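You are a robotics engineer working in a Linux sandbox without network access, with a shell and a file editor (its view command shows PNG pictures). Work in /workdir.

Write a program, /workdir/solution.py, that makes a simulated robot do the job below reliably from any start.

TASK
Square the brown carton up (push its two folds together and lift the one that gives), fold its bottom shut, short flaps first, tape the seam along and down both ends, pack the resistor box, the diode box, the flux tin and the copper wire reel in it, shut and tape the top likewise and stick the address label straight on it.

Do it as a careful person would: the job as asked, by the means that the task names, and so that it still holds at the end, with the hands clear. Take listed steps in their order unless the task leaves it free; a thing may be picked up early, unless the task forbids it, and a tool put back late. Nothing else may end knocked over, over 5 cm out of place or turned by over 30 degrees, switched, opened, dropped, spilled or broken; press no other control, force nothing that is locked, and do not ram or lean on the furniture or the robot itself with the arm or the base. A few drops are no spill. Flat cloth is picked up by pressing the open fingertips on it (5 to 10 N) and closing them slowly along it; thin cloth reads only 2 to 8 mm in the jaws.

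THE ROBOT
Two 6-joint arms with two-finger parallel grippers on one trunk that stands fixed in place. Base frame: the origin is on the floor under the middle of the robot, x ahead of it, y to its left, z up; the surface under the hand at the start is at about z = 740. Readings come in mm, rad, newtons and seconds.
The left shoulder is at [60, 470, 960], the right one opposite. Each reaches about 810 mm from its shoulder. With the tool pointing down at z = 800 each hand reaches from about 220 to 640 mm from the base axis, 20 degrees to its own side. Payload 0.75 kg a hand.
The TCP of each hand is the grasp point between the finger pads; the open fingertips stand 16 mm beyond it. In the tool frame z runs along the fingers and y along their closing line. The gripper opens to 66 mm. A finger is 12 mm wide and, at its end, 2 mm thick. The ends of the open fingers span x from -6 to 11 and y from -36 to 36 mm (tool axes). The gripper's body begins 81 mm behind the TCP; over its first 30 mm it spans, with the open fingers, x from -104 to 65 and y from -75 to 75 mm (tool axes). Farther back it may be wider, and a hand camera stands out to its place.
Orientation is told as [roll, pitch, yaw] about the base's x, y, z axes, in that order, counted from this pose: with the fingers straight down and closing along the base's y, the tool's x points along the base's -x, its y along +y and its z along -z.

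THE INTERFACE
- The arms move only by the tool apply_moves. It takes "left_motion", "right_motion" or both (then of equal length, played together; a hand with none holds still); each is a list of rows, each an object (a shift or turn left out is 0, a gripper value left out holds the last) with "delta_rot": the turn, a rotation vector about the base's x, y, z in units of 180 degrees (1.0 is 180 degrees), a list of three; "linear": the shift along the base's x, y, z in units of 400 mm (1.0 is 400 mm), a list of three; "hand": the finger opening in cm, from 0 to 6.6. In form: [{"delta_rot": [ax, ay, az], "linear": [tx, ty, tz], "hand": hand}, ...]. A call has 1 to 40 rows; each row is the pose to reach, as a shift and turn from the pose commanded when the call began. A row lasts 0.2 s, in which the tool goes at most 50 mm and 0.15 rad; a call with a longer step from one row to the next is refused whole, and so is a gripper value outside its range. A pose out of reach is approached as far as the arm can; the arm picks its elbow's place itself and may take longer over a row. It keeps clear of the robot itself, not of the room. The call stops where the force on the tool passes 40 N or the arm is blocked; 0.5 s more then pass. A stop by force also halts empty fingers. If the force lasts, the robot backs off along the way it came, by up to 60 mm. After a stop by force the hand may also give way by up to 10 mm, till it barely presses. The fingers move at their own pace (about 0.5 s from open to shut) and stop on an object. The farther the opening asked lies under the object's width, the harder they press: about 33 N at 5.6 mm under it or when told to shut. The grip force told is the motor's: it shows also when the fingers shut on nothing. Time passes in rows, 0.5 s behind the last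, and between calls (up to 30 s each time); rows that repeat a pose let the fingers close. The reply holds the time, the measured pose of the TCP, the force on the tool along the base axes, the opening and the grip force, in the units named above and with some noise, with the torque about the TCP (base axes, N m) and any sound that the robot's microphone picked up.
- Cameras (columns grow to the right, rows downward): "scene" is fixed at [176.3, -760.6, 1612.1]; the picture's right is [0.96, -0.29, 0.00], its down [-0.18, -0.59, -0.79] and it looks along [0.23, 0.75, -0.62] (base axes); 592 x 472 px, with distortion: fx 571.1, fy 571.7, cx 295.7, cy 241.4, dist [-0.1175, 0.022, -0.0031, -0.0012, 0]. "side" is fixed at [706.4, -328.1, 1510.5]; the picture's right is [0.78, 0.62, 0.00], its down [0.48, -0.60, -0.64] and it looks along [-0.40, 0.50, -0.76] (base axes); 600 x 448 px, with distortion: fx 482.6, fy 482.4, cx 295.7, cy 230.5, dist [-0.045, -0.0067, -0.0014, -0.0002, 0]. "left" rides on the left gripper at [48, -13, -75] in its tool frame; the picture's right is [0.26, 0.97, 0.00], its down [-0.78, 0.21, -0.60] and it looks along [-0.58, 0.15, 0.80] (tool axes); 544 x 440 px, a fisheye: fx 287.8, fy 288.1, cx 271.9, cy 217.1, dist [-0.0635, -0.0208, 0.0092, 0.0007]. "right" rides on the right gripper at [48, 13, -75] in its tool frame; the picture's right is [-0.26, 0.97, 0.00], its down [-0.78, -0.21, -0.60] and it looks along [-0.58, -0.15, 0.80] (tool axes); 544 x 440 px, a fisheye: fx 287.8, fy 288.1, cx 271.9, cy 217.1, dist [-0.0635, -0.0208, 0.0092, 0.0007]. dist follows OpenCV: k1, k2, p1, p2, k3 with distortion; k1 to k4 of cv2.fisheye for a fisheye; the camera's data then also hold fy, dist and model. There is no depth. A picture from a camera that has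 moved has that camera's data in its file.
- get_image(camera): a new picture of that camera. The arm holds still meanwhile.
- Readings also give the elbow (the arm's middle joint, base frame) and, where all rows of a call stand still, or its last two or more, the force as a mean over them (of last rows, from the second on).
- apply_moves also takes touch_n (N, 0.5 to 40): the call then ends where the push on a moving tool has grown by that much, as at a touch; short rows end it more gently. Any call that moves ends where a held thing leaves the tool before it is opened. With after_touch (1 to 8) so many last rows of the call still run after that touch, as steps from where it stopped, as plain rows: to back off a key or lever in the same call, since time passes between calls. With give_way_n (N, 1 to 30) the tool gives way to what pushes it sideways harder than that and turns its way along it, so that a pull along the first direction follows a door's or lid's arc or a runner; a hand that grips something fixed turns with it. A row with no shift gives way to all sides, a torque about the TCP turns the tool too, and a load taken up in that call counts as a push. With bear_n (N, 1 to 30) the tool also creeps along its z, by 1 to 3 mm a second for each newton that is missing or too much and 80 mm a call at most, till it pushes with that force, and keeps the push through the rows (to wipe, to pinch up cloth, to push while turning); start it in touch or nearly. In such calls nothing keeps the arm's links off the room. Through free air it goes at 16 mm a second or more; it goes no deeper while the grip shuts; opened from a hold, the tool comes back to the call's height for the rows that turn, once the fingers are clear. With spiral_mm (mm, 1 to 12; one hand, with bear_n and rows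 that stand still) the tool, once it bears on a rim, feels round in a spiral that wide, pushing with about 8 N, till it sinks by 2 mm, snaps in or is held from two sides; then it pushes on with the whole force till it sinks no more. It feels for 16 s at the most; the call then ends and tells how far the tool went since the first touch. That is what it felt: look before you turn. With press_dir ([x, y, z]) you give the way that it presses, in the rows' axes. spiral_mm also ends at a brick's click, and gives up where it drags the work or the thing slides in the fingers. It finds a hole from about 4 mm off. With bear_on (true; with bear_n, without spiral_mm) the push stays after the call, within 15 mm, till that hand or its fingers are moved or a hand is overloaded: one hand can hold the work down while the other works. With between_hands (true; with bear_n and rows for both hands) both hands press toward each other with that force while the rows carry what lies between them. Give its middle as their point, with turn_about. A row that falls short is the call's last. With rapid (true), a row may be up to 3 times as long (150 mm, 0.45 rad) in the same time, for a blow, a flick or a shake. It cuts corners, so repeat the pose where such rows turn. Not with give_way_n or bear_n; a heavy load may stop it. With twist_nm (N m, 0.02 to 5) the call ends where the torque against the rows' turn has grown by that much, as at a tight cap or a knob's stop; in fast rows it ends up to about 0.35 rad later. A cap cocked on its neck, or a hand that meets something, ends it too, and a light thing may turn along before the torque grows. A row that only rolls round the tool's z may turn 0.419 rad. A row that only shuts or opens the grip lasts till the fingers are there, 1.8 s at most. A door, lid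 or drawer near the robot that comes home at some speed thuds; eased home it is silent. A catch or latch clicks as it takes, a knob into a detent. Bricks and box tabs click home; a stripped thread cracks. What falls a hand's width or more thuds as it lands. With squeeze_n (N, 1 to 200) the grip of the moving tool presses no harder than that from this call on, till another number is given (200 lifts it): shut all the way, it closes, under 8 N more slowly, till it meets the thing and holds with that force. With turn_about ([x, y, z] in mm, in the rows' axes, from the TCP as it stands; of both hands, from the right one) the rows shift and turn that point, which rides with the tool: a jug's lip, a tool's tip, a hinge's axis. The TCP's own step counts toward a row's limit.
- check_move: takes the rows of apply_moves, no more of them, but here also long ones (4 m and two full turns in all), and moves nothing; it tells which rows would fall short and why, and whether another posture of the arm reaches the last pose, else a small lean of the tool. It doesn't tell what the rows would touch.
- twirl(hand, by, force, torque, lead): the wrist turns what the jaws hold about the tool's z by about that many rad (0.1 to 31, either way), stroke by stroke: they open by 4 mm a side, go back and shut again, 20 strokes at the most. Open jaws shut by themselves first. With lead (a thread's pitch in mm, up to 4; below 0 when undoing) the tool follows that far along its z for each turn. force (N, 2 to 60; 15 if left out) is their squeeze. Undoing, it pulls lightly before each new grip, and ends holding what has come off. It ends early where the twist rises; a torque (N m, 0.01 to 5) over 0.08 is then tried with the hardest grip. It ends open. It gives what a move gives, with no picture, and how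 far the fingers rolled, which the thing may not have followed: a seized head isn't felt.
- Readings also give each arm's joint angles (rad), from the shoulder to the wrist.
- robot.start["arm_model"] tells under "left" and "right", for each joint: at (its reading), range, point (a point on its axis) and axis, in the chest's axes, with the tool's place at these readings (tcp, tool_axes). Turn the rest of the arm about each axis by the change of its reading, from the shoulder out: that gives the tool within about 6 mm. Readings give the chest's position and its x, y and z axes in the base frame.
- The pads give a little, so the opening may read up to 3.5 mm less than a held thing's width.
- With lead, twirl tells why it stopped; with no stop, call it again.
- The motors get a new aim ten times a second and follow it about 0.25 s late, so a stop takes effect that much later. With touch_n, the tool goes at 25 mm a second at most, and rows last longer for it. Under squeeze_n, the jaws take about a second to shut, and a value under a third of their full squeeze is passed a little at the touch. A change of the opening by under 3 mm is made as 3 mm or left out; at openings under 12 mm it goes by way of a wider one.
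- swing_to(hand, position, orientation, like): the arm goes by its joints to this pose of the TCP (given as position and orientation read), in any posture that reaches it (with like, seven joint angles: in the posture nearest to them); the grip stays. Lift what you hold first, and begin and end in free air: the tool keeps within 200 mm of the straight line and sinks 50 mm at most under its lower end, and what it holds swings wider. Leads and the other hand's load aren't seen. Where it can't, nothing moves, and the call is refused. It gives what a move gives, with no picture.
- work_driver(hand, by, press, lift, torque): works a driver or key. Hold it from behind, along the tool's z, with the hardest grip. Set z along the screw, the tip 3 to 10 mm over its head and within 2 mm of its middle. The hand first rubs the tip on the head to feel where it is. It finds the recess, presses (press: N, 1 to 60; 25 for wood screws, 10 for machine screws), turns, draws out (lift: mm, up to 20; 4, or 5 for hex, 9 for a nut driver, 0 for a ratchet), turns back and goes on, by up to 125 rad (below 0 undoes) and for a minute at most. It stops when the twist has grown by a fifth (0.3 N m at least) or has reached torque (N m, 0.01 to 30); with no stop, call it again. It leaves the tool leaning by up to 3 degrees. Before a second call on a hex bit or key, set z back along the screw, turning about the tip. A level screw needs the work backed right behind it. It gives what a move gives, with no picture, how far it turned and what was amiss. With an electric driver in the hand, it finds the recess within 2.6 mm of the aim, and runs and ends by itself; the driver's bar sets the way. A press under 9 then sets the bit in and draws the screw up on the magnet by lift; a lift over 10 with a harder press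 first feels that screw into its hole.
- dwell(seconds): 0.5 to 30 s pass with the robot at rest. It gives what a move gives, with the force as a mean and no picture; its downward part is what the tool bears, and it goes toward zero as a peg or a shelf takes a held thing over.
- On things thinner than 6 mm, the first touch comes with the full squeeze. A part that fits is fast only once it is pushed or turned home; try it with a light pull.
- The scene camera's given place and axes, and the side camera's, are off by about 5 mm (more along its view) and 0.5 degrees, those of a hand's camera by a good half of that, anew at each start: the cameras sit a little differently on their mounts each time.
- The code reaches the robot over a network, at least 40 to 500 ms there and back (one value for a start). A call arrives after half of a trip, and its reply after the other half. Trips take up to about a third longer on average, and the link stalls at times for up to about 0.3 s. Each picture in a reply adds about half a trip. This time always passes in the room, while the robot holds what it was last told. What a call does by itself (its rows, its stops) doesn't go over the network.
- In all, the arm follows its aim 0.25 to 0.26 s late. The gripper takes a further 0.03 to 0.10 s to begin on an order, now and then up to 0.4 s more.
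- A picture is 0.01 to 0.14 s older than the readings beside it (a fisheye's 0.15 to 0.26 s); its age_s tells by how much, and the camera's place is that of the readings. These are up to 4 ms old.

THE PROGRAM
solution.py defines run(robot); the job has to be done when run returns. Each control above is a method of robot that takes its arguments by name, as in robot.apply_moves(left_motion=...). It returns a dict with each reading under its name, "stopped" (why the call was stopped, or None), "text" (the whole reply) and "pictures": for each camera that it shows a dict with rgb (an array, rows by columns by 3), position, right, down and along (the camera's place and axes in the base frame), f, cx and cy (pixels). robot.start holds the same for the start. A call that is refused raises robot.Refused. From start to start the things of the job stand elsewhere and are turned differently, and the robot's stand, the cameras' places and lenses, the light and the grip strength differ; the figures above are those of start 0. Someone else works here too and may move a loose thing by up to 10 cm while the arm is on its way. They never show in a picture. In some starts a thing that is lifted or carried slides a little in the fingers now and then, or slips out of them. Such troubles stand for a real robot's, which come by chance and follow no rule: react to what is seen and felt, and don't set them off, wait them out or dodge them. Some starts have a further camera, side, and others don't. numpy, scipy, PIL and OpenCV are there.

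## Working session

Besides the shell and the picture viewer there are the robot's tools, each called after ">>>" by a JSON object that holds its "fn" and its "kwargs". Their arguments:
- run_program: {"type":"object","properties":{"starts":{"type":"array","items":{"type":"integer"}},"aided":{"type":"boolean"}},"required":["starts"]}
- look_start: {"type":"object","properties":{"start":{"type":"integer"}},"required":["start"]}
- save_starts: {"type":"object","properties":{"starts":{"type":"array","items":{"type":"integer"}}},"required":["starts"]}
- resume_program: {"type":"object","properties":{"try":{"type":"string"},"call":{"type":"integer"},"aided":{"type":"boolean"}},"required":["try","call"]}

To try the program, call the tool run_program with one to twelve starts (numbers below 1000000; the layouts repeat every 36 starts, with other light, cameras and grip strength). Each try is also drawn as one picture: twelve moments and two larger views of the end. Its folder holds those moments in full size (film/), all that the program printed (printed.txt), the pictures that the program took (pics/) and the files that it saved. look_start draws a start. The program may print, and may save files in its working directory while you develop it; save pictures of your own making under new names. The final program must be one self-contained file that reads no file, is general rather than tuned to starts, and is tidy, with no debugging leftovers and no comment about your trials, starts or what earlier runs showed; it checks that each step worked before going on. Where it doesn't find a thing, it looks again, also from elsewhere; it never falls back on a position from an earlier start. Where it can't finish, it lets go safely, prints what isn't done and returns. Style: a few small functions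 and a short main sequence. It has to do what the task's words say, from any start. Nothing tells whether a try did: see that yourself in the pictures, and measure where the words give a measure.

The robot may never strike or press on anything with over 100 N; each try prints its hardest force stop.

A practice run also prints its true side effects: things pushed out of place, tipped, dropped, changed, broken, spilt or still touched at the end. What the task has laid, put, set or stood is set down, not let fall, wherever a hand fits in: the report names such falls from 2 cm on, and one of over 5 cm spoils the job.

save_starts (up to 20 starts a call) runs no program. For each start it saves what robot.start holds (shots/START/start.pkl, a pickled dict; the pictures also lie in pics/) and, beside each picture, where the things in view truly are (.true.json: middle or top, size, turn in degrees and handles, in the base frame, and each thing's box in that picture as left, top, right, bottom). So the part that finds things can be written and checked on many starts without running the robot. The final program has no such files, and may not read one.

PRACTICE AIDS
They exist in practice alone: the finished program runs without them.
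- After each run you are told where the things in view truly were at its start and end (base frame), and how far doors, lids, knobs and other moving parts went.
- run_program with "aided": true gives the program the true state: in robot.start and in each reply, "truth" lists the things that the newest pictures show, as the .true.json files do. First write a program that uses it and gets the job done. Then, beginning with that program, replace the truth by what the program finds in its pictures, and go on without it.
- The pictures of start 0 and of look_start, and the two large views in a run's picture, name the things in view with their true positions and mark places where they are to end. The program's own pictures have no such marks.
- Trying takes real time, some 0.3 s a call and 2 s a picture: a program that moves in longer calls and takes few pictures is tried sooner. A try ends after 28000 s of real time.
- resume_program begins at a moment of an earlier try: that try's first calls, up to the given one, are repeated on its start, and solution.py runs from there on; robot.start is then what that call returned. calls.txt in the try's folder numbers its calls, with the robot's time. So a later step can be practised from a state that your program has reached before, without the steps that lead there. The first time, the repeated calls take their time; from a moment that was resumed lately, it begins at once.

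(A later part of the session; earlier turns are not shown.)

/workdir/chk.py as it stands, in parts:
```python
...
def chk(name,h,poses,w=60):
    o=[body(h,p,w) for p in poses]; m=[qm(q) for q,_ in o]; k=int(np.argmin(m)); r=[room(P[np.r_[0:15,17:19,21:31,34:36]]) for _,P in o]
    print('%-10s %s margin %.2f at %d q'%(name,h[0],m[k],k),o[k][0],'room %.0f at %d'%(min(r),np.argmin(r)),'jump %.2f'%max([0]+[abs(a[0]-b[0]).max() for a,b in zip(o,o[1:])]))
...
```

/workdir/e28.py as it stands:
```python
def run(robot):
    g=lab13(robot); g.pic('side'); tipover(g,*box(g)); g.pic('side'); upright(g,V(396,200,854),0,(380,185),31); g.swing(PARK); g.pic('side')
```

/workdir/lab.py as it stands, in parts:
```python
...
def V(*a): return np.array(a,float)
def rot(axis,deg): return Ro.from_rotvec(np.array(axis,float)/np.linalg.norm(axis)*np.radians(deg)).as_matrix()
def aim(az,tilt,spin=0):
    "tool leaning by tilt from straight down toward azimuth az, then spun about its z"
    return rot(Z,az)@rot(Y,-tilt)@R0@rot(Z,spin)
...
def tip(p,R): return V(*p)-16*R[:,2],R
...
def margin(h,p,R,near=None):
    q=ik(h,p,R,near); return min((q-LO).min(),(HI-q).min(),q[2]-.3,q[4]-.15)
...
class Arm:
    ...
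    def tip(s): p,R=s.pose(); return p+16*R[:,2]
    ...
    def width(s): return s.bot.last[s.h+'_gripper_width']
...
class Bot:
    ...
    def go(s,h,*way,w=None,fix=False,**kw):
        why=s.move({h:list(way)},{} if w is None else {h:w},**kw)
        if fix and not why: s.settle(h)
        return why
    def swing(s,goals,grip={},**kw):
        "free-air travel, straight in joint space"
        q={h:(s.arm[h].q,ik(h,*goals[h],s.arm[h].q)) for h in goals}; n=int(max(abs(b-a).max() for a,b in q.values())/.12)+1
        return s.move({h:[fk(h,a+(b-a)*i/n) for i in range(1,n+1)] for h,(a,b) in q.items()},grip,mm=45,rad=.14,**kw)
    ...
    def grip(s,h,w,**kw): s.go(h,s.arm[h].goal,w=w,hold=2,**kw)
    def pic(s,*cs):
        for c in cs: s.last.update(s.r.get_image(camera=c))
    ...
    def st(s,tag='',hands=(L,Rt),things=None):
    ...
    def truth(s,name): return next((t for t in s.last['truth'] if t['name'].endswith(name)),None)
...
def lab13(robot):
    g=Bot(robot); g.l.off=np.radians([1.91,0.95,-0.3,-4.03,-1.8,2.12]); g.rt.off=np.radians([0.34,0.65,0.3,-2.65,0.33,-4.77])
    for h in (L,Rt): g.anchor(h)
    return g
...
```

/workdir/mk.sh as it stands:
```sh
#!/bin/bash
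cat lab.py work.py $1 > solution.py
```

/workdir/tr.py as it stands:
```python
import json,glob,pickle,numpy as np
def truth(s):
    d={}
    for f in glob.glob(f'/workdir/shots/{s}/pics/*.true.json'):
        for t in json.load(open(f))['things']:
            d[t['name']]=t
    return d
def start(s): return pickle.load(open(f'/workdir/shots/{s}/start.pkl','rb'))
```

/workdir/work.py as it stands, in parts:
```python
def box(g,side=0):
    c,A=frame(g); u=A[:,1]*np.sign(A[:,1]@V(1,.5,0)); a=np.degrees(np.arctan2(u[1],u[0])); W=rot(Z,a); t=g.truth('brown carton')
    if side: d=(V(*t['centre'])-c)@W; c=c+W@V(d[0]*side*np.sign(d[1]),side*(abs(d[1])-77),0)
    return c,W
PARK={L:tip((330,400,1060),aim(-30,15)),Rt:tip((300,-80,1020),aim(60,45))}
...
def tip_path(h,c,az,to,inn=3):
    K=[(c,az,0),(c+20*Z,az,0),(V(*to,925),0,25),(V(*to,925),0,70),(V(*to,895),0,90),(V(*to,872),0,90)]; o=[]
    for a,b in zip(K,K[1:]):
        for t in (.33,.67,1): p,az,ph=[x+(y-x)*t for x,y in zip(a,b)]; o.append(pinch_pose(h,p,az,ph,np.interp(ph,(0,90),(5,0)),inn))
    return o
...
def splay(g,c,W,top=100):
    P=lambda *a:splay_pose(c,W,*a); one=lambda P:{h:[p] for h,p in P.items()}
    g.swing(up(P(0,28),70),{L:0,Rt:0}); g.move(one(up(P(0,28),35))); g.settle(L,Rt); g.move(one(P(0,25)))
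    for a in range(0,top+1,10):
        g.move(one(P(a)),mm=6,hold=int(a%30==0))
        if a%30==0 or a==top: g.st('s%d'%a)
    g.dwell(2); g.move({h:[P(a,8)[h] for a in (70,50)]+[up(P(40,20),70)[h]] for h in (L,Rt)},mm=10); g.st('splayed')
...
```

>>> {"fn": "resume_program", "kwargs": {"try": "068_start13", "call": 253, "aided": true}}

```text
start 13: the program ran to its end; ended at 474 s after 34 calls; force stops 1, the hardest at 44 N; side effects: none; picture: runs/069_start13/film.png
truly, at the start (base frame, mm): resistor box middle [296.0, 14.0, 755.0], turned 74.0 degrees; brown carton inside top [395.0, 345.0, 818.0], turned -90.0 degrees; diode box middle [450.0, 29.0, 754.0], turned 63.0 degrees; flux tin middle [406.0, -80.0, 753.0], turned -90.0 degrees; copper wire reel middle [320.0, -96.0, 756.0], turned -90.0 degrees; address label middle [545.0, -25.0, 815.0], turned -90.0 degrees; brown carton left bottom flap middle [355.0, 380.0, 748.0], turned to 0.0 degrees (shut 90.0, open 0.0); brown carton front bottom flap middle [351.0, 345.0, 742.0], turned to 0.0 degrees (shut 90.0, open 0.0); brown carton left wall middle [440.0, 380.0, 748.0], turned to 2.0 degrees (shut 90.0, open 0.0); brown carton back bottom flap middle [351.0, 195.0, 751.0], turned to 0.0 degrees (shut 90.0, open 0.0); brown carton right bottom flap middle [355.0, 160.0, 744.0], turned to -0.0 degrees (shut 90.0, open 0.0); red tape gun middle [443.0, 550.0, 769.0], turned 0.0 degrees; brown carton left top flap middle [525.0, 380.0, 748.0], turned to 0.0 degrees (shut 90.0, open 0.0); black banana plug middle [329.0, -191.0, 746.0], turned 90.0 degrees; brown carton front top flap middle [529.0, 345.0, 742.0], turned to 0.0 degrees (shut 90.0, open 0.0); brown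 carton back wall middle [440.0, 195.0, 751.0], turned to 178.0 degrees (shut 90.0, open 0.0)
truly, at the end (base frame, mm): brown carton middle [431.0, 127.0, 866.0], turned 8.0 degrees; resistor box middle [296.0, 14.0, 755.0], turned 74.0 degrees; brown carton inside top [420.0, 203.0, 911.0], turned 8.0 degrees; diode box middle [450.0, 29.0, 754.0], turned 63.0 degrees; flux tin middle [406.0, -80.0, 753.0], turned -90.0 degrees; copper wire reel middle [320.0, -96.0, 756.0], turned -90.0 degrees; address label middle [545.0, -25.0, 815.0], turned -90.0 degrees; brown carton back bottom flap middle [420.0, 242.0, 917.0], turned to 90.2 degrees (shut 90.0, open 0.0); brown carton back wall middle [414.0, 280.0, 866.0], turned to 92.3 degrees (shut 90.0, open 0.0); brown carton left bottom flap middle [350.0, 191.0, 910.0], turned to 94.4 degrees (shut 90.0, open 0.0); brown carton left wall middle [312.0, 187.0, 866.0], turned to 87.7 degrees (shut 90.0, open 0.0); brown carton right bottom flap middle [495.0, 215.0, 911.0], turned to 93.6 degrees (shut 90.0, open 0.0); brown carton front bottom flap middle [425.0, 165.0, 917.0], turned to 90.4 degrees (shut 90.0, open 0.0); black banana plug middle [329.0, -191.0, 746.0], turned 90.0 degrees; green banana plug middle [298.0, -224.0, 746.0], turned 90.0 degrees; blue banana plug middle [391.0, -188.0, 746.0], turned 90.0 degrees
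truly, parts that move: brown carton left bottom flap turns from 90 (shut) to 0 (open) degrees: 0 at the start, 0 to 95.1 on the way, 94.4 at the end; brown carton front bottom flap turns from 90 (shut) to 0 (open) degrees: 0 at the start, 0 to 90.5 on the way, 90.4 at the end; brown carton left wall turns from 90 (shut) to 0 (open) degrees: 2 at the start, 2 to 87.8 on the way, 87.7 at the end; brown carton back bottom flap turns from 90 (shut) to 0 (open) degrees: 0 at the start, 0 to 90.2 on the way, 90.2 at the end; brown carton right bottom flap turns from 90 (shut) to 0 (open) degrees: -0 at the start, -0 to 94.1 on the way, 93.6 at the end; brown carton left top flap turns from 90 (shut) to 0 (open) degrees: 0 at the start, 0 to 0 on the way, 0 at the end; brown carton front top flap turns from 90 (shut) to 0 (open) degrees: 0 at the start, -0.3 to 1.1 on the way, -0.2 at the end; brown carton back wall turns from 90 (shut) to 0 (open) degrees: 178 at the start, 92.2 to 178 on the way, 92.3 at the end
pinch t421 |l 384,283,883 e-2,-4,0 F1,21,-2 w66 |r 387,122,889 e-4,4,-5 F-7,-26,6 w0 | [carton 413,129,866 y3.0 t90] bb90 fb90 lb95 lw87@300,201,866 rb93
f3 t422 |l 384,282,903 e-3,-3,1 F4,16,-4 w66 |r 387,121,898 e-4,5,6 F6,-9,-5 w0 | [carton 412,130,875 y3.0 t86] bb90 fb90 lb95 lw87@300,201,881 rb93
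f9 t428 |l 424,283,939 e-10,-7,-12 F4,19,13 w63 |r 417,120,931 e-4,4,-5 F-1,-18,4 w0 | [carton 429,128,902 y4.0 t90] bb90 fb90 lb94 lw87@324,197,948 rb93 rw87@526,212,854
f12 t430 |l 423,282,904 e-9,-6,-9 F-1,20,11 w64 |r 417,120,904 e-4,4,-9 F-6,-23,6 w0 | [carton 437,129,890 y10.0 t100] bb90 bt3 fb90 lb94 lw87@317,185,877 rb93 rw87@537,222,877
f15 t432 |l 423,283,880 e-9,-7,-8 F-4,17,13 w63 |r 419,121,887 e-5,3,-15 F-8,-22,8 w0 | [carton 439,131,874 y9.0 t94] bb89 bt16 fb90 lb94 lw87@319,189,868 rb93 rw87@540,225,868
off t435 |l 412,339,1030 e1,0,0 F-1,-1,-3 w66 |r 414,61,1030 e-1,0,0 F6,5,-2 w0 | [carton 436,127,866 y7.0 t90] bb89 bt3 fb90 lb94 lw87@318,189,866 rb93 rw87@539,218,866
grip t456 |l 301,201,971 e-1,-1,1 F0,-4,-2 w0 | [carton 436,127,866 y7.0 t90] bb89 bt3 fb90 lb94 lw87@318,189,866 rb93
up t466 |l 476,241,913 e0,2,-7 F-6,-6,36 w0 | [carton 437,129,867 y8.0 t90] bb90 bt5 fb90 lb94 lw87@319,190,868 rb93 rw87@541,220,866
TEXT stops so far: 1, the hardest at 44 N
STOP stopped in row 3 (left hand): the force on the tool passed its limit at 44 N (the readings are from after the stop); the commanded pose is now the measured one
set t468 |l 478,245,913 e-2,-3,1 F5,-5,6 w0 | [carton 439,130,867 y8.0 t90] bb90 bt4 fb90 lb94 lw87@321,191,866 rb93 rw87@543,222,866
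```

```bash
cd /workdir; sed -i 's/(V(\*to,925),0,25),(V(\*to,925),0,70),(V(\*to,895),0,90)/(V(*to,962),0,10),(V(*to,962),0,75),(V(*to,910),0,90)/' work.py; sed -i "s/g.pic('side'); upright/g.pic('side'); assert g.truth('brown carton')['centre'][2]<860; upright/" e28.py; ./mk.sh e28.py
```

```text
(no output)
```

>>> {"fn": "resume_program", "kwargs": {"try": "068_start13", "call": 253, "aided": true}}

```text
start 13: the program ran to its end; ended at 467 s after 24 calls; force stops 0; side effects: none; picture: runs/070_start13/film.png
truly, at the start (base frame, mm): resistor box middle [296.0, 14.0, 755.0], turned 74.0 degrees; brown carton inside top [395.0, 345.0, 818.0], turned -90.0 degrees; diode box middle [450.0, 29.0, 754.0], turned 63.0 degrees; flux tin middle [406.0, -80.0, 753.0], turned -90.0 degrees; copper wire reel middle [320.0, -96.0, 756.0], turned -90.0 degrees; address label middle [545.0, -25.0, 815.0], turned -90.0 degrees; brown carton left bottom flap middle [355.0, 380.0, 748.0], turned to 0.0 degrees (shut 90.0, open 0.0); brown carton front bottom flap middle [351.0, 345.0, 742.0], turned to 0.0 degrees (shut 90.0, open 0.0); brown carton left wall middle [440.0, 380.0, 748.0], turned to 2.0 degrees (shut 90.0, open 0.0); brown carton back bottom flap middle [351.0, 195.0, 751.0], turned to 0.0 degrees (shut 90.0, open 0.0); brown carton right bottom flap middle [355.0, 160.0, 744.0], turned to -0.0 degrees (shut 90.0, open 0.0); red tape gun middle [443.0, 550.0, 769.0], turned 0.0 degrees; brown carton left top flap middle [525.0, 380.0, 748.0], turned to 0.0 degrees (shut 90.0, open 0.0); black banana plug middle [329.0, -191.0, 746.0], turned 90.0 degrees; brown carton front top flap middle [529.0, 345.0, 742.0], turned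 to 0.0 degrees (shut 90.0, open 0.0); brown carton back wall middle [440.0, 195.0, 751.0], turned to 178.0 degrees (shut 90.0, open 0.0)
truly, at the end (base frame, mm): brown carton middle [416.0, 123.0, 792.0], turned -150.0 degrees; resistor box middle [296.0, 14.0, 755.0], turned 74.0 degrees; brown carton inside top [378.0, 190.0, 748.0], turned -150.0 degrees; diode box middle [450.0, 29.0, 754.0], turned 63.0 degrees; flux tin middle [406.0, -80.0, 753.0], turned -90.0 degrees; copper wire reel middle [320.0, -96.0, 756.0], turned -90.0 degrees; address label middle [545.0, -25.0, 815.0], turned -90.0 degrees; brown carton back top flap middle [336.0, 253.0, 882.0], turned to 0.3 degrees (shut 90.0, open 0.0); brown carton right top flap middle [279.0, 133.0, 878.0], turned to 0.0 degrees (shut 90.0, open 0.0); brown carton front top flap middle [417.0, 123.0, 881.0], turned to -0.6 degrees (shut 90.0, open 0.0); brown carton left top flap middle [473.0, 244.0, 878.0], turned to 0.3 degrees (shut 90.0, open 0.0); black banana plug middle [329.0, -191.0, 746.0], turned 90.0 degrees; green banana plug middle [298.0, -224.0, 746.0], turned 90.0 degrees; blue banana plug middle [391.0, -188.0, 746.0], turned 90.0 degrees; brown carton back wall middle [336.0, 254.0, 793.0], turned to 92.3 degrees (shut 90.0, open 0.0); brown carton right wall middle [279.0, 133.0, 793.0], turned to 87.7 degrees (shut 90.0, open 0.0)
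truly, parts that move: brown carton left bottom flap turns from 90 (shut) to 0 (open) degrees: 0 at the start, 0 to 95.1 on the way, 92.3 at the end; brown carton front bottom flap turns from 90 (shut) to 0 (open) degrees: 0 at the start, 0 to 90.4 on the way, 90.4 at the end; brown carton left wall turns from 90 (shut) to 0 (open) degrees: 2 at the start, 2 to 87.7 on the way, 87.7 at the end; brown carton back bottom flap turns from 90 (shut) to 0 (open) degrees: 0 at the start, 0 to 90 on the way, 89.8 at the end; brown carton right bottom flap turns from 90 (shut) to 0 (open) degrees: -0 at the start, -0 to 93.7 on the way, 90.8 at the end; brown carton left top flap turns from 90 (shut) to 0 (open) degrees: 0 at the start, -4 to 0.3 on the way, 0.3 at the end; brown carton front top flap turns from 90 (shut) to 0 (open) degrees: 0 at the start, -0.6 to 0.7 on the way, -0.6 at the end; brown carton back wall turns from 90 (shut) to 0 (open) degrees: 178 at the start, 92.3 to 178 on the way, 92.3 at the end
pinch t419 |l 385,284,885 e-4,-5,-1 F3,20,0 w66 |r 387,124,887 e-4,2,-3 F-6,-26,6 w0 | [carton 411,130,866 y2.0 t90] bb90 fb90 lb95 lw87@299,203,866 rb93
f3 t420 |l 384,282,903 e-3,-4,0 F4,16,-3 w66 |r 387,122,897 e-4,4,6 F7,-10,-6 w0 | [carton 410,131,876 y2.0 t87] bb90 fb90 lb95 lw87@298,203,881 rb93
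f9 t428 |l 417,281,962 e-3,-5,1 F2,17,-1 w66 |r 419,120,966 e-6,4,-3 F1,-13,4 w0 | [carton 401,126,937 y3.0 t90] bb90 fb90 lb94 lw87@371,202,1043 rb93
f12 t430 |l 415,280,908 e-1,-4,2 F-4,18,0 w66 |r 419,120,912 e-5,4,-2 F-6,-22,4 w0 | [carton 394,125,888 y147.0 t90] bb89 fb90 lb93 lw87@392,202,998 rb93
f15 t432 |l 417,281,877 e-3,-5,-5 F-8,19,11 w64 |r 422,120,882 e-8,4,-10 F-7,-26,7 w0 | [carton 397,126,859 y158.0 t90] bb89 fb90 lb93 lw87@395,202,968 rb92 rw87@392,203,745
off t436 |l 414,338,1030 e0,1,0 F-1,-1,-3 w66 |r 412,60,1030 e1,1,0 F5,5,-2 w0 | [carton 395,125,853 y92.0 t88] bb89 fb90 lb93 lw87@392,198,965 rb92
grip t454 |l 300,199,974 e0,1,-2 F0,-5,0 w4 | [carton 391,125,856 y151.0 t88] bb89 fb90 lb93 lt-3 lw87@396,198,968 rb92
up t459 |l 475,243,906 e1,-1,0 F-7,4,-1 w2 | [carton 420,125,801 y-151.0 t88] bb89 fb90 lb92 lt-4 lw87@477,245,814 rb91 rw87@283,137,794
set t461 |l 475,243,889 e1,-1,0 F0,-1,0 w2 | [carton 417,122,793 y-151.0 t88] bb89 fb90 lb92 lw87@474,243,796 rb90 rw87@280,133,795
```

```bash
cd /workdir
tail -1 runs/070_start13/calls.txt; cat > e29.py <<'E'
def run(robot):
    g=lab13(robot); g.pic('side'); c,W=box(g); print(c); splay(g,c,W); g.swing(PARK); g.pic('side'); g.st('end')
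E
./mk.sh e29.py
```

```text
277 466.5 s get_image
```

>>> {"fn": "resume_program", "kwargs": {"try": "070_start13", "call": 277, "aided": true}}

```text
start 13: the program crashed; ended at 469 s after 5 calls; force stops 0; side effects: none; picture: runs/071_start13/film.png
truly, at the start (base frame, mm): resistor box middle [296.0, 14.0, 755.0], turned 74.0 degrees; brown carton inside top [395.0, 345.0, 818.0], turned -90.0 degrees; diode box middle [450.0, 29.0, 754.0], turned 63.0 degrees; flux tin middle [406.0, -80.0, 753.0], turned -90.0 degrees; copper wire reel middle [320.0, -96.0, 756.0], turned -90.0 degrees; address label middle [545.0, -25.0, 815.0], turned -90.0 degrees; brown carton left bottom flap middle [355.0, 380.0, 748.0], turned to 0.0 degrees (shut 90.0, open 0.0); brown carton front bottom flap middle [351.0, 345.0, 742.0], turned to 0.0 degrees (shut 90.0, open 0.0); brown carton left wall middle [440.0, 380.0, 748.0], turned to 2.0 degrees (shut 90.0, open 0.0); brown carton back bottom flap middle [351.0, 195.0, 751.0], turned to 0.0 degrees (shut 90.0, open 0.0); brown carton right bottom flap middle [355.0, 160.0, 744.0], turned to -0.0 degrees (shut 90.0, open 0.0); red tape gun middle [443.0, 550.0, 769.0], turned 0.0 degrees; brown carton left top flap middle [525.0, 380.0, 748.0], turned to 0.0 degrees (shut 90.0, open 0.0); black banana plug middle [329.0, -191.0, 746.0], turned 90.0 degrees; brown carton front top flap middle [529.0, 345.0, 742.0], turned to 0.0 degrees (shut 90.0, open 0.0); brown carton back wall middle [440.0, 195.0, 751.0], turned to 178.0 degrees (shut 90.0, open 0.0)
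truly, at the end (base frame, mm): brown carton middle [416.0, 123.0, 792.0], turned -150.0 degrees; resistor box middle [296.0, 14.0, 755.0], turned 74.0 degrees; brown carton inside top [378.0, 190.0, 748.0], turned -150.0 degrees; diode box middle [450.0, 29.0, 754.0], turned 63.0 degrees; flux tin middle [406.0, -80.0, 753.0], turned -90.0 degrees; copper wire reel middle [320.0, -96.0, 756.0], turned -90.0 degrees; address label middle [545.0, -25.0, 815.0], turned -90.0 degrees; brown carton back top flap middle [336.0, 253.0, 882.0], turned to 0.3 degrees (shut 90.0, open 0.0); brown carton right top flap middle [279.0, 133.0, 878.0], turned to 0.0 degrees (shut 90.0, open 0.0); brown carton front top flap middle [417.0, 123.0, 881.0], turned to -0.6 degrees (shut 90.0, open 0.0); brown carton left top flap middle [473.0, 244.0, 878.0], turned to 0.3 degrees (shut 90.0, open 0.0); black banana plug middle [329.0, -191.0, 746.0], turned 90.0 degrees; green banana plug middle [298.0, -224.0, 746.0], turned 90.0 degrees; blue banana plug middle [391.0, -188.0, 746.0], turned 90.0 degrees; brown carton back wall middle [336.0, 254.0, 793.0], turned to 92.3 degrees (shut 90.0, open 0.0); brown carton right wall middle [279.0, 133.0, 793.0], turned to 87.7 degrees (shut 90.0, open 0.0)
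truly, parts that move: brown carton left bottom flap turns from 90 (shut) to 0 (open) degrees: 0 at the start, 0 to 95.1 on the way, 92.3 at the end; brown carton front bottom flap turns from 90 (shut) to 0 (open) degrees: 0 at the start, 0 to 90.4 on the way, 90.4 at the end; brown carton left wall turns from 90 (shut) to 0 (open) degrees: 2 at the start, 2 to 87.7 on the way, 87.7 at the end; brown carton back bottom flap turns from 90 (shut) to 0 (open) degrees: 0 at the start, 0 to 90 on the way, 89.8 at the end; brown carton right bottom flap turns from 90 (shut) to 0 (open) degrees: -0 at the start, -0 to 93.7 on the way, 90.8 at the end; brown carton left top flap turns from 90 (shut) to 0 (open) degrees: 0 at the start, -4 to 0.3 on the way, 0.3 at the end; brown carton front top flap turns from 90 (shut) to 0 (open) degrees: 0 at the start, -0.6 to 0.7 on the way, -0.6 at the end; brown carton back wall turns from 90 (shut) to 0 (open) degrees: 178 at the start, 92.3 to 178 on the way, 92.3 at the end
Traceback (most recent call last):
  File "solution.py", line 348, in run
    g=lab13(robot); g.pic('side'); c,W=box(g); print(c); splay(g,c,W); g.swing(PARK); g.pic('side'); g.st('end')
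                                       ~~~^^^
  File "solution.py", line 211, in box
    c,A=frame(g); u=A[:,1]*np.sign(A[:,1]@V(1,.5,0)); a=np.degrees(np.arctan2(u[1],u[0])); W=rot(Z,a); t=g.truth('brown carton')
        ~~~~~^^^
  File "solution.py", line 172, in frame
    l,r=seen['brown carton left wall'],seen['brown carton right wall']; u=V(*l['centre'])-V(*r['centre']); u/=np.linalg.norm(u); a=-V(*l['axis'])
        ~~~~^^^^^^^^^^^^^^^^^^^^^^^^^^
KeyError: 'brown carton left wall'
```

```bash
cd /workdir; cat >> work.py <<'E'
def box2(g):
    t=g.truth('brown carton'); b=g.truth('back wall'); i=g.truth('carton inside'); a=(t['yaw']+90)%180-90
    c=(V(*t['centre'])+V(*b['centre']))/2 if b else V(*i['top'][:2],t['centre'][2]); return c,rot(Z,a)
E
sed -i 's/box(g)/box2(g)/' e29.py; ./mk.sh e29.py
```

```text
(no output)
```

>>> {"fn": "resume_program", "kwargs": {"try": "070_start13", "call": 277, "aided": true}}

```text
start 13: the program ran to its end; ended at 502 s after 25 calls; force stops 0; side effects: none; picture: runs/072_start13/film.png
truly, at the start (base frame, mm): resistor box middle [296.0, 14.0, 755.0], turned 74.0 degrees; brown carton inside top [395.0, 345.0, 818.0], turned -90.0 degrees; diode box middle [450.0, 29.0, 754.0], turned 63.0 degrees; flux tin middle [406.0, -80.0, 753.0], turned -90.0 degrees; copper wire reel middle [320.0, -96.0, 756.0], turned -90.0 degrees; address label middle [545.0, -25.0, 815.0], turned -90.0 degrees; brown carton left bottom flap middle [355.0, 380.0, 748.0], turned to 0.0 degrees (shut 90.0, open 0.0); brown carton front bottom flap middle [351.0, 345.0, 742.0], turned to 0.0 degrees (shut 90.0, open 0.0); brown carton left wall middle [440.0, 380.0, 748.0], turned to 2.0 degrees (shut 90.0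, open 0.0); brown carton back bottom flap middle [351.0, 195.0, 751.0], turned to 0.0 degrees (shut 90.0, open 0.0); brown carton right bottom flap middle [355.0, 160.0, 744.0], turned to -0.0 degrees (shut 90.0, open 0.0); red tape gun middle [443.0, 550.0, 769.0], turned 0.0 degrees; brown carton left top flap middle [525.0, 380.0, 748.0], turned to 0.0 degrees (shut 90.0, open 0.0); black banana plug middle [329.0, -191.0, 746.0], turned 90.0 degrees; brown carton front top flap middle [529.0, 345.0, 742.0], turned to 0.0 degrees (shut 90.0, open 0.0); brown carton back wall middle [440.0, 195.0, 751.0], turned to 178.0 degrees (shut 90.0, open 0.0)
truly, at the end (base frame, mm): brown carton middle [418.0, 125.0, 792.0], turned -149.0 degrees; resistor box middle [296.0, 14.0, 755.0], turned 74.0 degrees; brown carton inside top [378.0, 191.0, 748.0], turned -149.0 degrees; diode box middle [450.0, 29.0, 754.0], turned 63.0 degrees; flux tin middle [406.0, -80.0, 753.0], turned -90.0 degrees; copper wire reel middle [320.0, -96.0, 756.0], turned -90.0 degrees; address label middle [545.0, -25.0, 815.0], turned -90.0 degrees; brown carton back top flap middle [318.0, 279.0, 866.0], turned to -52.2 degrees (shut 90.0, open 0.0); brown carton right top flap middle [280.0, 131.0, 877.0], turned to 0.0 degrees (shut 90.0, open 0.0); brown carton front top flap middle [433.0, 100.0, 868.0], turned to -49.1 degrees (shut 90.0, open 0.0); brown carton left top flap middle [471.0, 247.0, 877.0], turned to 0.3 degrees (shut 90.0, open 0.0); black banana plug middle [329.0, -191.0, 746.0], turned 90.0 degrees; green banana plug middle [298.0, -224.0, 746.0], turned 90.0 degrees; blue banana plug middle [391.0, -188.0, 746.0], turned 90.0 degrees; brown carton back wall middle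 [334.0, 254.0, 792.0], turned to 92.3 degrees (shut 90.0, open 0.0); brown carton right wall middle [280.0, 132.0, 792.0], turned to 87.7 degrees (shut 90.0, open 0.0)
truly, parts that move: brown carton left bottom flap turns from 90 (shut) to 0 (open) degrees: 0 at the start, 0 to 0 on the way, 0 at the end; brown carton front bottom flap turns from 90 (shut) to 0 (open) degrees: 0 at the start, 0 to 90.4 on the way, 90.3 at the end; brown carton left wall turns from 90 (shut) to 0 (open) degrees: 2 at the start, 2 to 87.7 on the way, 87.7 at the end; brown carton back bottom flap turns from 90 (shut) to 0 (open) degrees: 0 at the start, 0 to 90 on the way, 90 at the end; brown carton right bottom flap turns from 90 (shut) to 0 (open) degrees: -0 at the start, -0 to -0 on the way, -0 at the end; brown carton left top flap turns from 90 (shut) to 0 (open) degrees: 0 at the start, 0 to 0.3 on the way, 0.3 at the end; brown carton front top flap turns from 90 (shut) to 0 (open) degrees: 0 at the start, -90.1 to 0 on the way, -49.1 at the end; brown carton back wall turns from 90 (shut) to 0 (open) degrees: 178 at the start, 92.3 to 178 on the way, 92.3 at the end
[376.  188.5 792.5]
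s0 t480 |l 341,249,900 e-1,2,-1 F5,-6,0 w0 |r 408,129,903 e4,-3,-4 F3,13,-1 w0 | [carton 417,123,792 y-150.0 t90] bb89 bt-4 fb90 ft-4 lw87@473,244,793 rw87@279,132,793
s30 t484 |l 327,270,897 e-1,6,-3 F6,-7,1 w0 |r 417,110,903 e9,-8,-9 F3,15,0 w0 | [carton 416,125,792 y-149.0 t90] bb89 bt-22 fb90 ft-19 lw87@470,247,793 rw87@278,132,793
s60 t487 |l 317,289,880 e-2,5,-6 F5,-5,6 w0 |r 430,91,891 e7,-8,-17 F0,9,3 w0 | [carton 417,126,793 y-149.0 t90] bb89 bt-47 fb90 ft-39 lw87@470,248,792 rw87@280,132,793
s90 t491 |l 312,301,848 e-1,1,-2 F-1,0,8 w0 |r 440,80,861 e1,-5,-14 F-1,5,8 w0 | [carton 418,125,792 y-149.0 t90] bb89 bt-83 fb90 ft-75 lw87@471,247,792 rw87@280,132,792
s100 t492 |l 311,301,839 e-1,1,-2 F-1,1,7 w0 |r 443,78,851 e-1,-3,-14 F1,3,7 w0 | [carton 418,125,792 y-149.0 t90] bb90 bt-93 fb90 ft-87 lw87@471,247,792 rw87@280,132,792
splayed t498 |l 329,271,969 e-1,0,0 F0,0,-4 w0 |r 425,105,976 e-1,1,-6 F-2,-3,-3 w0 | [carton 418,125,792 y-149.0 t90] bb90 bt-52 fb90 ft-49 lw87@472,247,792 rw87@280,132,792
end t502 |l 331,399,1061 e-1,1,-1 F4,-1,4 w0 |r 301,-80,1020 e-1,0,0 F3,5,2 w0 | [carton 418,125,792 y-149.0 t90] bt-52 ft-49 rw87@280,132,792
```

```bash
cd /workdir
cat > t4.py <<'E'
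from chk import *
import itertools
def boxpts(x0,x1,y0,y1,z0,z1,n=6): return np.array(list(itertools.product(np.linspace(x0,x1,n),np.linspace(y0,y1,n*2),np.linspace(z0,z1,3))))
def hand(w):
    P=[boxpts(-40,25,-77,77,-105,-78),boxpts(35,65,-28,2,-95,-68,3),boxpts(-120,-65,-22,22,-140,-95,4),boxpts(-33,33,-33,33,-200,-105,4)]
    for k in (-1,1):
        for z,x,t in ((16,6,2),(5,8,7),(-5,10,10),(-18,15,15),(-30,20,20),(-50,28,26),(-70,28,26)): P.append(np.array([(a,k*(w/2+b),z) for a in (-x,x) for b in (0,t)]))
    return np.vstack(P)
def boxes(sp,ss=0):
    B=[]
    for s in (1,-1):
        B+=[(V(0,77*s,792),np.eye(3),V(114,2,51)),(V(112*s,0,792),np.eye(3),V(2,77,47))]; R=rot(X,-s*sp); B.append((V(0,77*s,843.5)+R@V(0,0,38),R,V(112,2,38)))
        R=rot(Y,s*ss); B.append((V(112*s,0,839.5)+R@V(0,0,38),R,V(2,75,38)))
    return B
def clear(P,B):
    o=[]
    for c,W,h in B: d=abs((P-c)@W)-h; o.append((np.linalg.norm(np.maximum(d,0),axis=1)+np.minimum(d.max(1),0)).min())
    return min(o)
if __name__=='__main__':
  H=hand(60)
  for sp in (50,65):
    B=boxes(sp)
    for across in (-42,-20,0,20,42):
        row=[]
        for t in (-10,0,10,20,30,40):
            b=[]
            for l in (0,6,12,18):
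                R=rot(Y,-l)@aim(-90,t); p=V(34,across,764)-16*R[:,2]; b.append((round(min(clear(p+H@R.T+dz*Z,B) for dz in (0,10,20,35,50,70))),l))
            row.append(max(b))
        print(sp,across,row)
E
python3 t4.py
```

```text
50 -42 [(-2, 18), (-1, 0), (3, 6), (17, 12), (5, 18), (0, 12)]
50 -20 [(-1, 0), (-1, 6), (8, 6), (-1, 0), (-2, 18), (-2, 18)]
50 0 [(-1, 6), (0, 6), (-2, 18), (-1, 0), (-1, 0), (-2, 18)]
50 20 [(-1, 0), (0, 6), (-2, 18), (-2, 18), (-2, 18), (-2, 18)]
50 42 [(-1, 0), (-1, 0), (-1, 0), (-2, 18), (-2, 18), (-1, 0)]
65 -42 [(-1, 0), (-2, 18), (10, 12), (18, 18), (5, 18), (0, 18)]
65 -20 [(-1, 0), (-1, 0), (14, 12), (-1, 18), (-1, 0), (-2, 18)]
65 0 [(-1, 0), (6, 6), (-1, 0), (-1, 0), (-1, 0), (-2, 18)]
65 20 [(-2, 18), (-1, 12), (-1, 0), (-1, 0), (-2, 18), (-2, 18)]
65 42 [(-2, 18), (-2, 18), (-1, 0), (-2, 18), (-1, 0), (-1, 0)]
```

```bash
cd /workdir; cat >> work.py <<'E'
GOODS={'resistor box':(84,50,30),'diode box':(66,44,28),'flux tin':(51,51,26),'copper wire reel':(52,52,32)}
def pick_pose(h,p,yaw,size):
    a,b,ht=size; out=[]
    for az in ((yaw,yaw+180) if a>b else range(-180,180,15)):
        for t in (20,27,35):
            P=tip(V(p[0],p[1],740+ht-14)+rot(Z,az)@V((a-b)/3+5,0,0),aim(az,t)); out.append((min(.25,margin(h,*P),margin(h,P[0]+80*Z,P[1]))-t/500+.02*np.cos(np.radians(az-np.degrees(np.arctan2(*(p-SH[h])[1::-1])))),t,az,P))
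    return max(out,key=lambda o:o[0])
def slot_pose(c,W,s,e,size,dz=0):
    a,b,ht=size; return tip(V(c[0],c[1],748+ht-14+dz)+W@V(34*e,s*(71-a/2+(a-b)/3+5),0),W@rot(Y,-10*e)@aim(90*s,20))
def pack(g,name,s,e):
    g.pic('side'); t=g.truth(name); size=GOODS[name]; m,tl,az,(p,R)=pick_pose(L,V(*t['centre']),t['yaw'],size); print(name,round(m,2),tl,az,t['size'])
    g.swing({L:(p+190*Z,R)},{L:min(66,size[1]+18)}); g.go(L,(p+60*Z,R),fix=True); g.go(L,(p,R),mm=12,fix=True); g.grip(L,0); g.go(L,(p+190*Z,R)); g.st('got',(L,),name); w=g.l.width()
    g.pic('side'); c,W=box2(g); P=lambda dz:slot_pose(c,W,s,e,size,dz)
    g.swing({L:P(190)}); g.go(L,P(50),fix=True); g.go(L,P(2),mm=8,hold=1); g.st('down',(L,),name); g.go(L,P(2),w=w+10,hold=3); g.go(L,P(40),mm=10); g.go(L,P(190)); g.pic(L,'side')
    t=g.truth(name); c,W=box2(g); print(name,t and ((V(*t['centre'])-c)@W).round(),t and (t['yaw'],t['tilt']))
E
cat > e29.py <<'E'
def run(robot):
    g=lab13(robot); g.swing({Rt:tip((330,-300,1020),aim(20,20))})
    for a in (('resistor box',-1,-1),('diode box',-1,1),('flux tin',1,-1),('copper wire reel',1,1)): pack(g,*a)
    g.swing(PARK); g.pic('side')
E
./mk.sh e29.py; cat > t3.py <<'E'
from chk import *
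c,W=V(376,189,792),rot(Z,31)
for s in (1,-1):
  for e in (1,-1): chk('slot',L,[slot_pose(c,W,s,e,(84,50,30),dz) for dz in (190,0)])
from tr import truth
for k in range(36):
    t=truth(k); print(k,[(round(pick_pose(L,V(*t[n]['centre']),t[n]['yaw'],GOODS[n])[0],2)) for n in GOODS],end='; ')
E
python3 t3.py | sed 's/np.float64//g;s/[()]//g'; tail -1 runs/072_start13/calls.txt
```

```text
slot       l margin 0.01 at 1 q [ 0.75  0.64  1.67 -0.28  1.15  3.05] room 43 at 1 jump 0.49
slot       l margin 0.23 at 0 q [0.74 0.35 1.45 0.06 1.73 2.82] room 43 at 1 jump 0.50
slot       l margin 0.18 at 1 q [ 0.71  0.52  1.92 -0.15  0.33 -0.22] room 43 at 1 jump 0.55
slot       l margin 0.35 at 1 q [ 0.7   0.52  1.91  0.59  0.5  -0.79] room 43 at 1 jump 0.50
0 [0.23, 0.22, 0.22, 0.23]; 1 [0.14, -0.19, 0.23, 0.23]; 2 [0.21, 0.23, 0.14, 0.21]; 3 [0.21, 0.05, 0.1, 0.22]; 4 [0.21, 0.22, 0.2, 0.22]; 5 [0.22, 0.16, 0.1, 0.23]; 6 [0.23, 0.2, 0.09, 0.22]; 7 [0.22, -0.17, 0.15, 0.22]; 8 [0.23, 0.22, 0.19, 0.23]; 9 [0.22, 0.2, 0.07, 0.23]; 10 [0.22, 0.23, 0.02, 0.23]; 11 [0.22, 0.23, 0.22, 0.23]; 12 [0.23, 0.22, 0.21, 0.23]; 13 [0.22, 0.16, 0.2, 0.23]; 14 [0.21, 0.22, 0.23, 0.23]; 15 [0.22, 0.23, 0.2, 0.23]; 16 [0.22, 0.23, 0.2, 0.23]; 17 [0.22, -0.1, 0.16, 0.22]; 18 [0.22, 0.2, 0.18, 0.2]; 19 [0.22, -0.02, 0.09, 0.23]; 20 [0.23, 0.14, 0.19, 0.22]; 21 [0.23, 0.1, 0.22, 0.22]; 22 [0.23, 0.22, 0.16, 0.23]; 23 [0.22, 0.23, 0.18, 0.23]; 24 [0.22, 0.23, 0.2, 0.23]; 25 [0.23, 0.15, 0.21, 0.23]; 26 [0.23, 0.22, 0.22, 0.23]; 27 [0.23, 0.22, 0.14, 0.22]; 28 [0.23, 0.15, 0.08, 0.22]; 29 [0.23, 0.23, 0.22, 0.23]; 30 [0.23, -0.01, 0.07, 0.22]; 31 [0.23, 0.23, 0.23, 0.23]; 32 [0.22, 0.22, 0.22, 0.23]; 33 [0.23, 0.2, -0.18, 0.22]; 34 [0.23, 0.22, 0.01, 0.2]; 35 [0.22, 0.23, 0.12, 0.23]; 302 501.6 s get_image
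```

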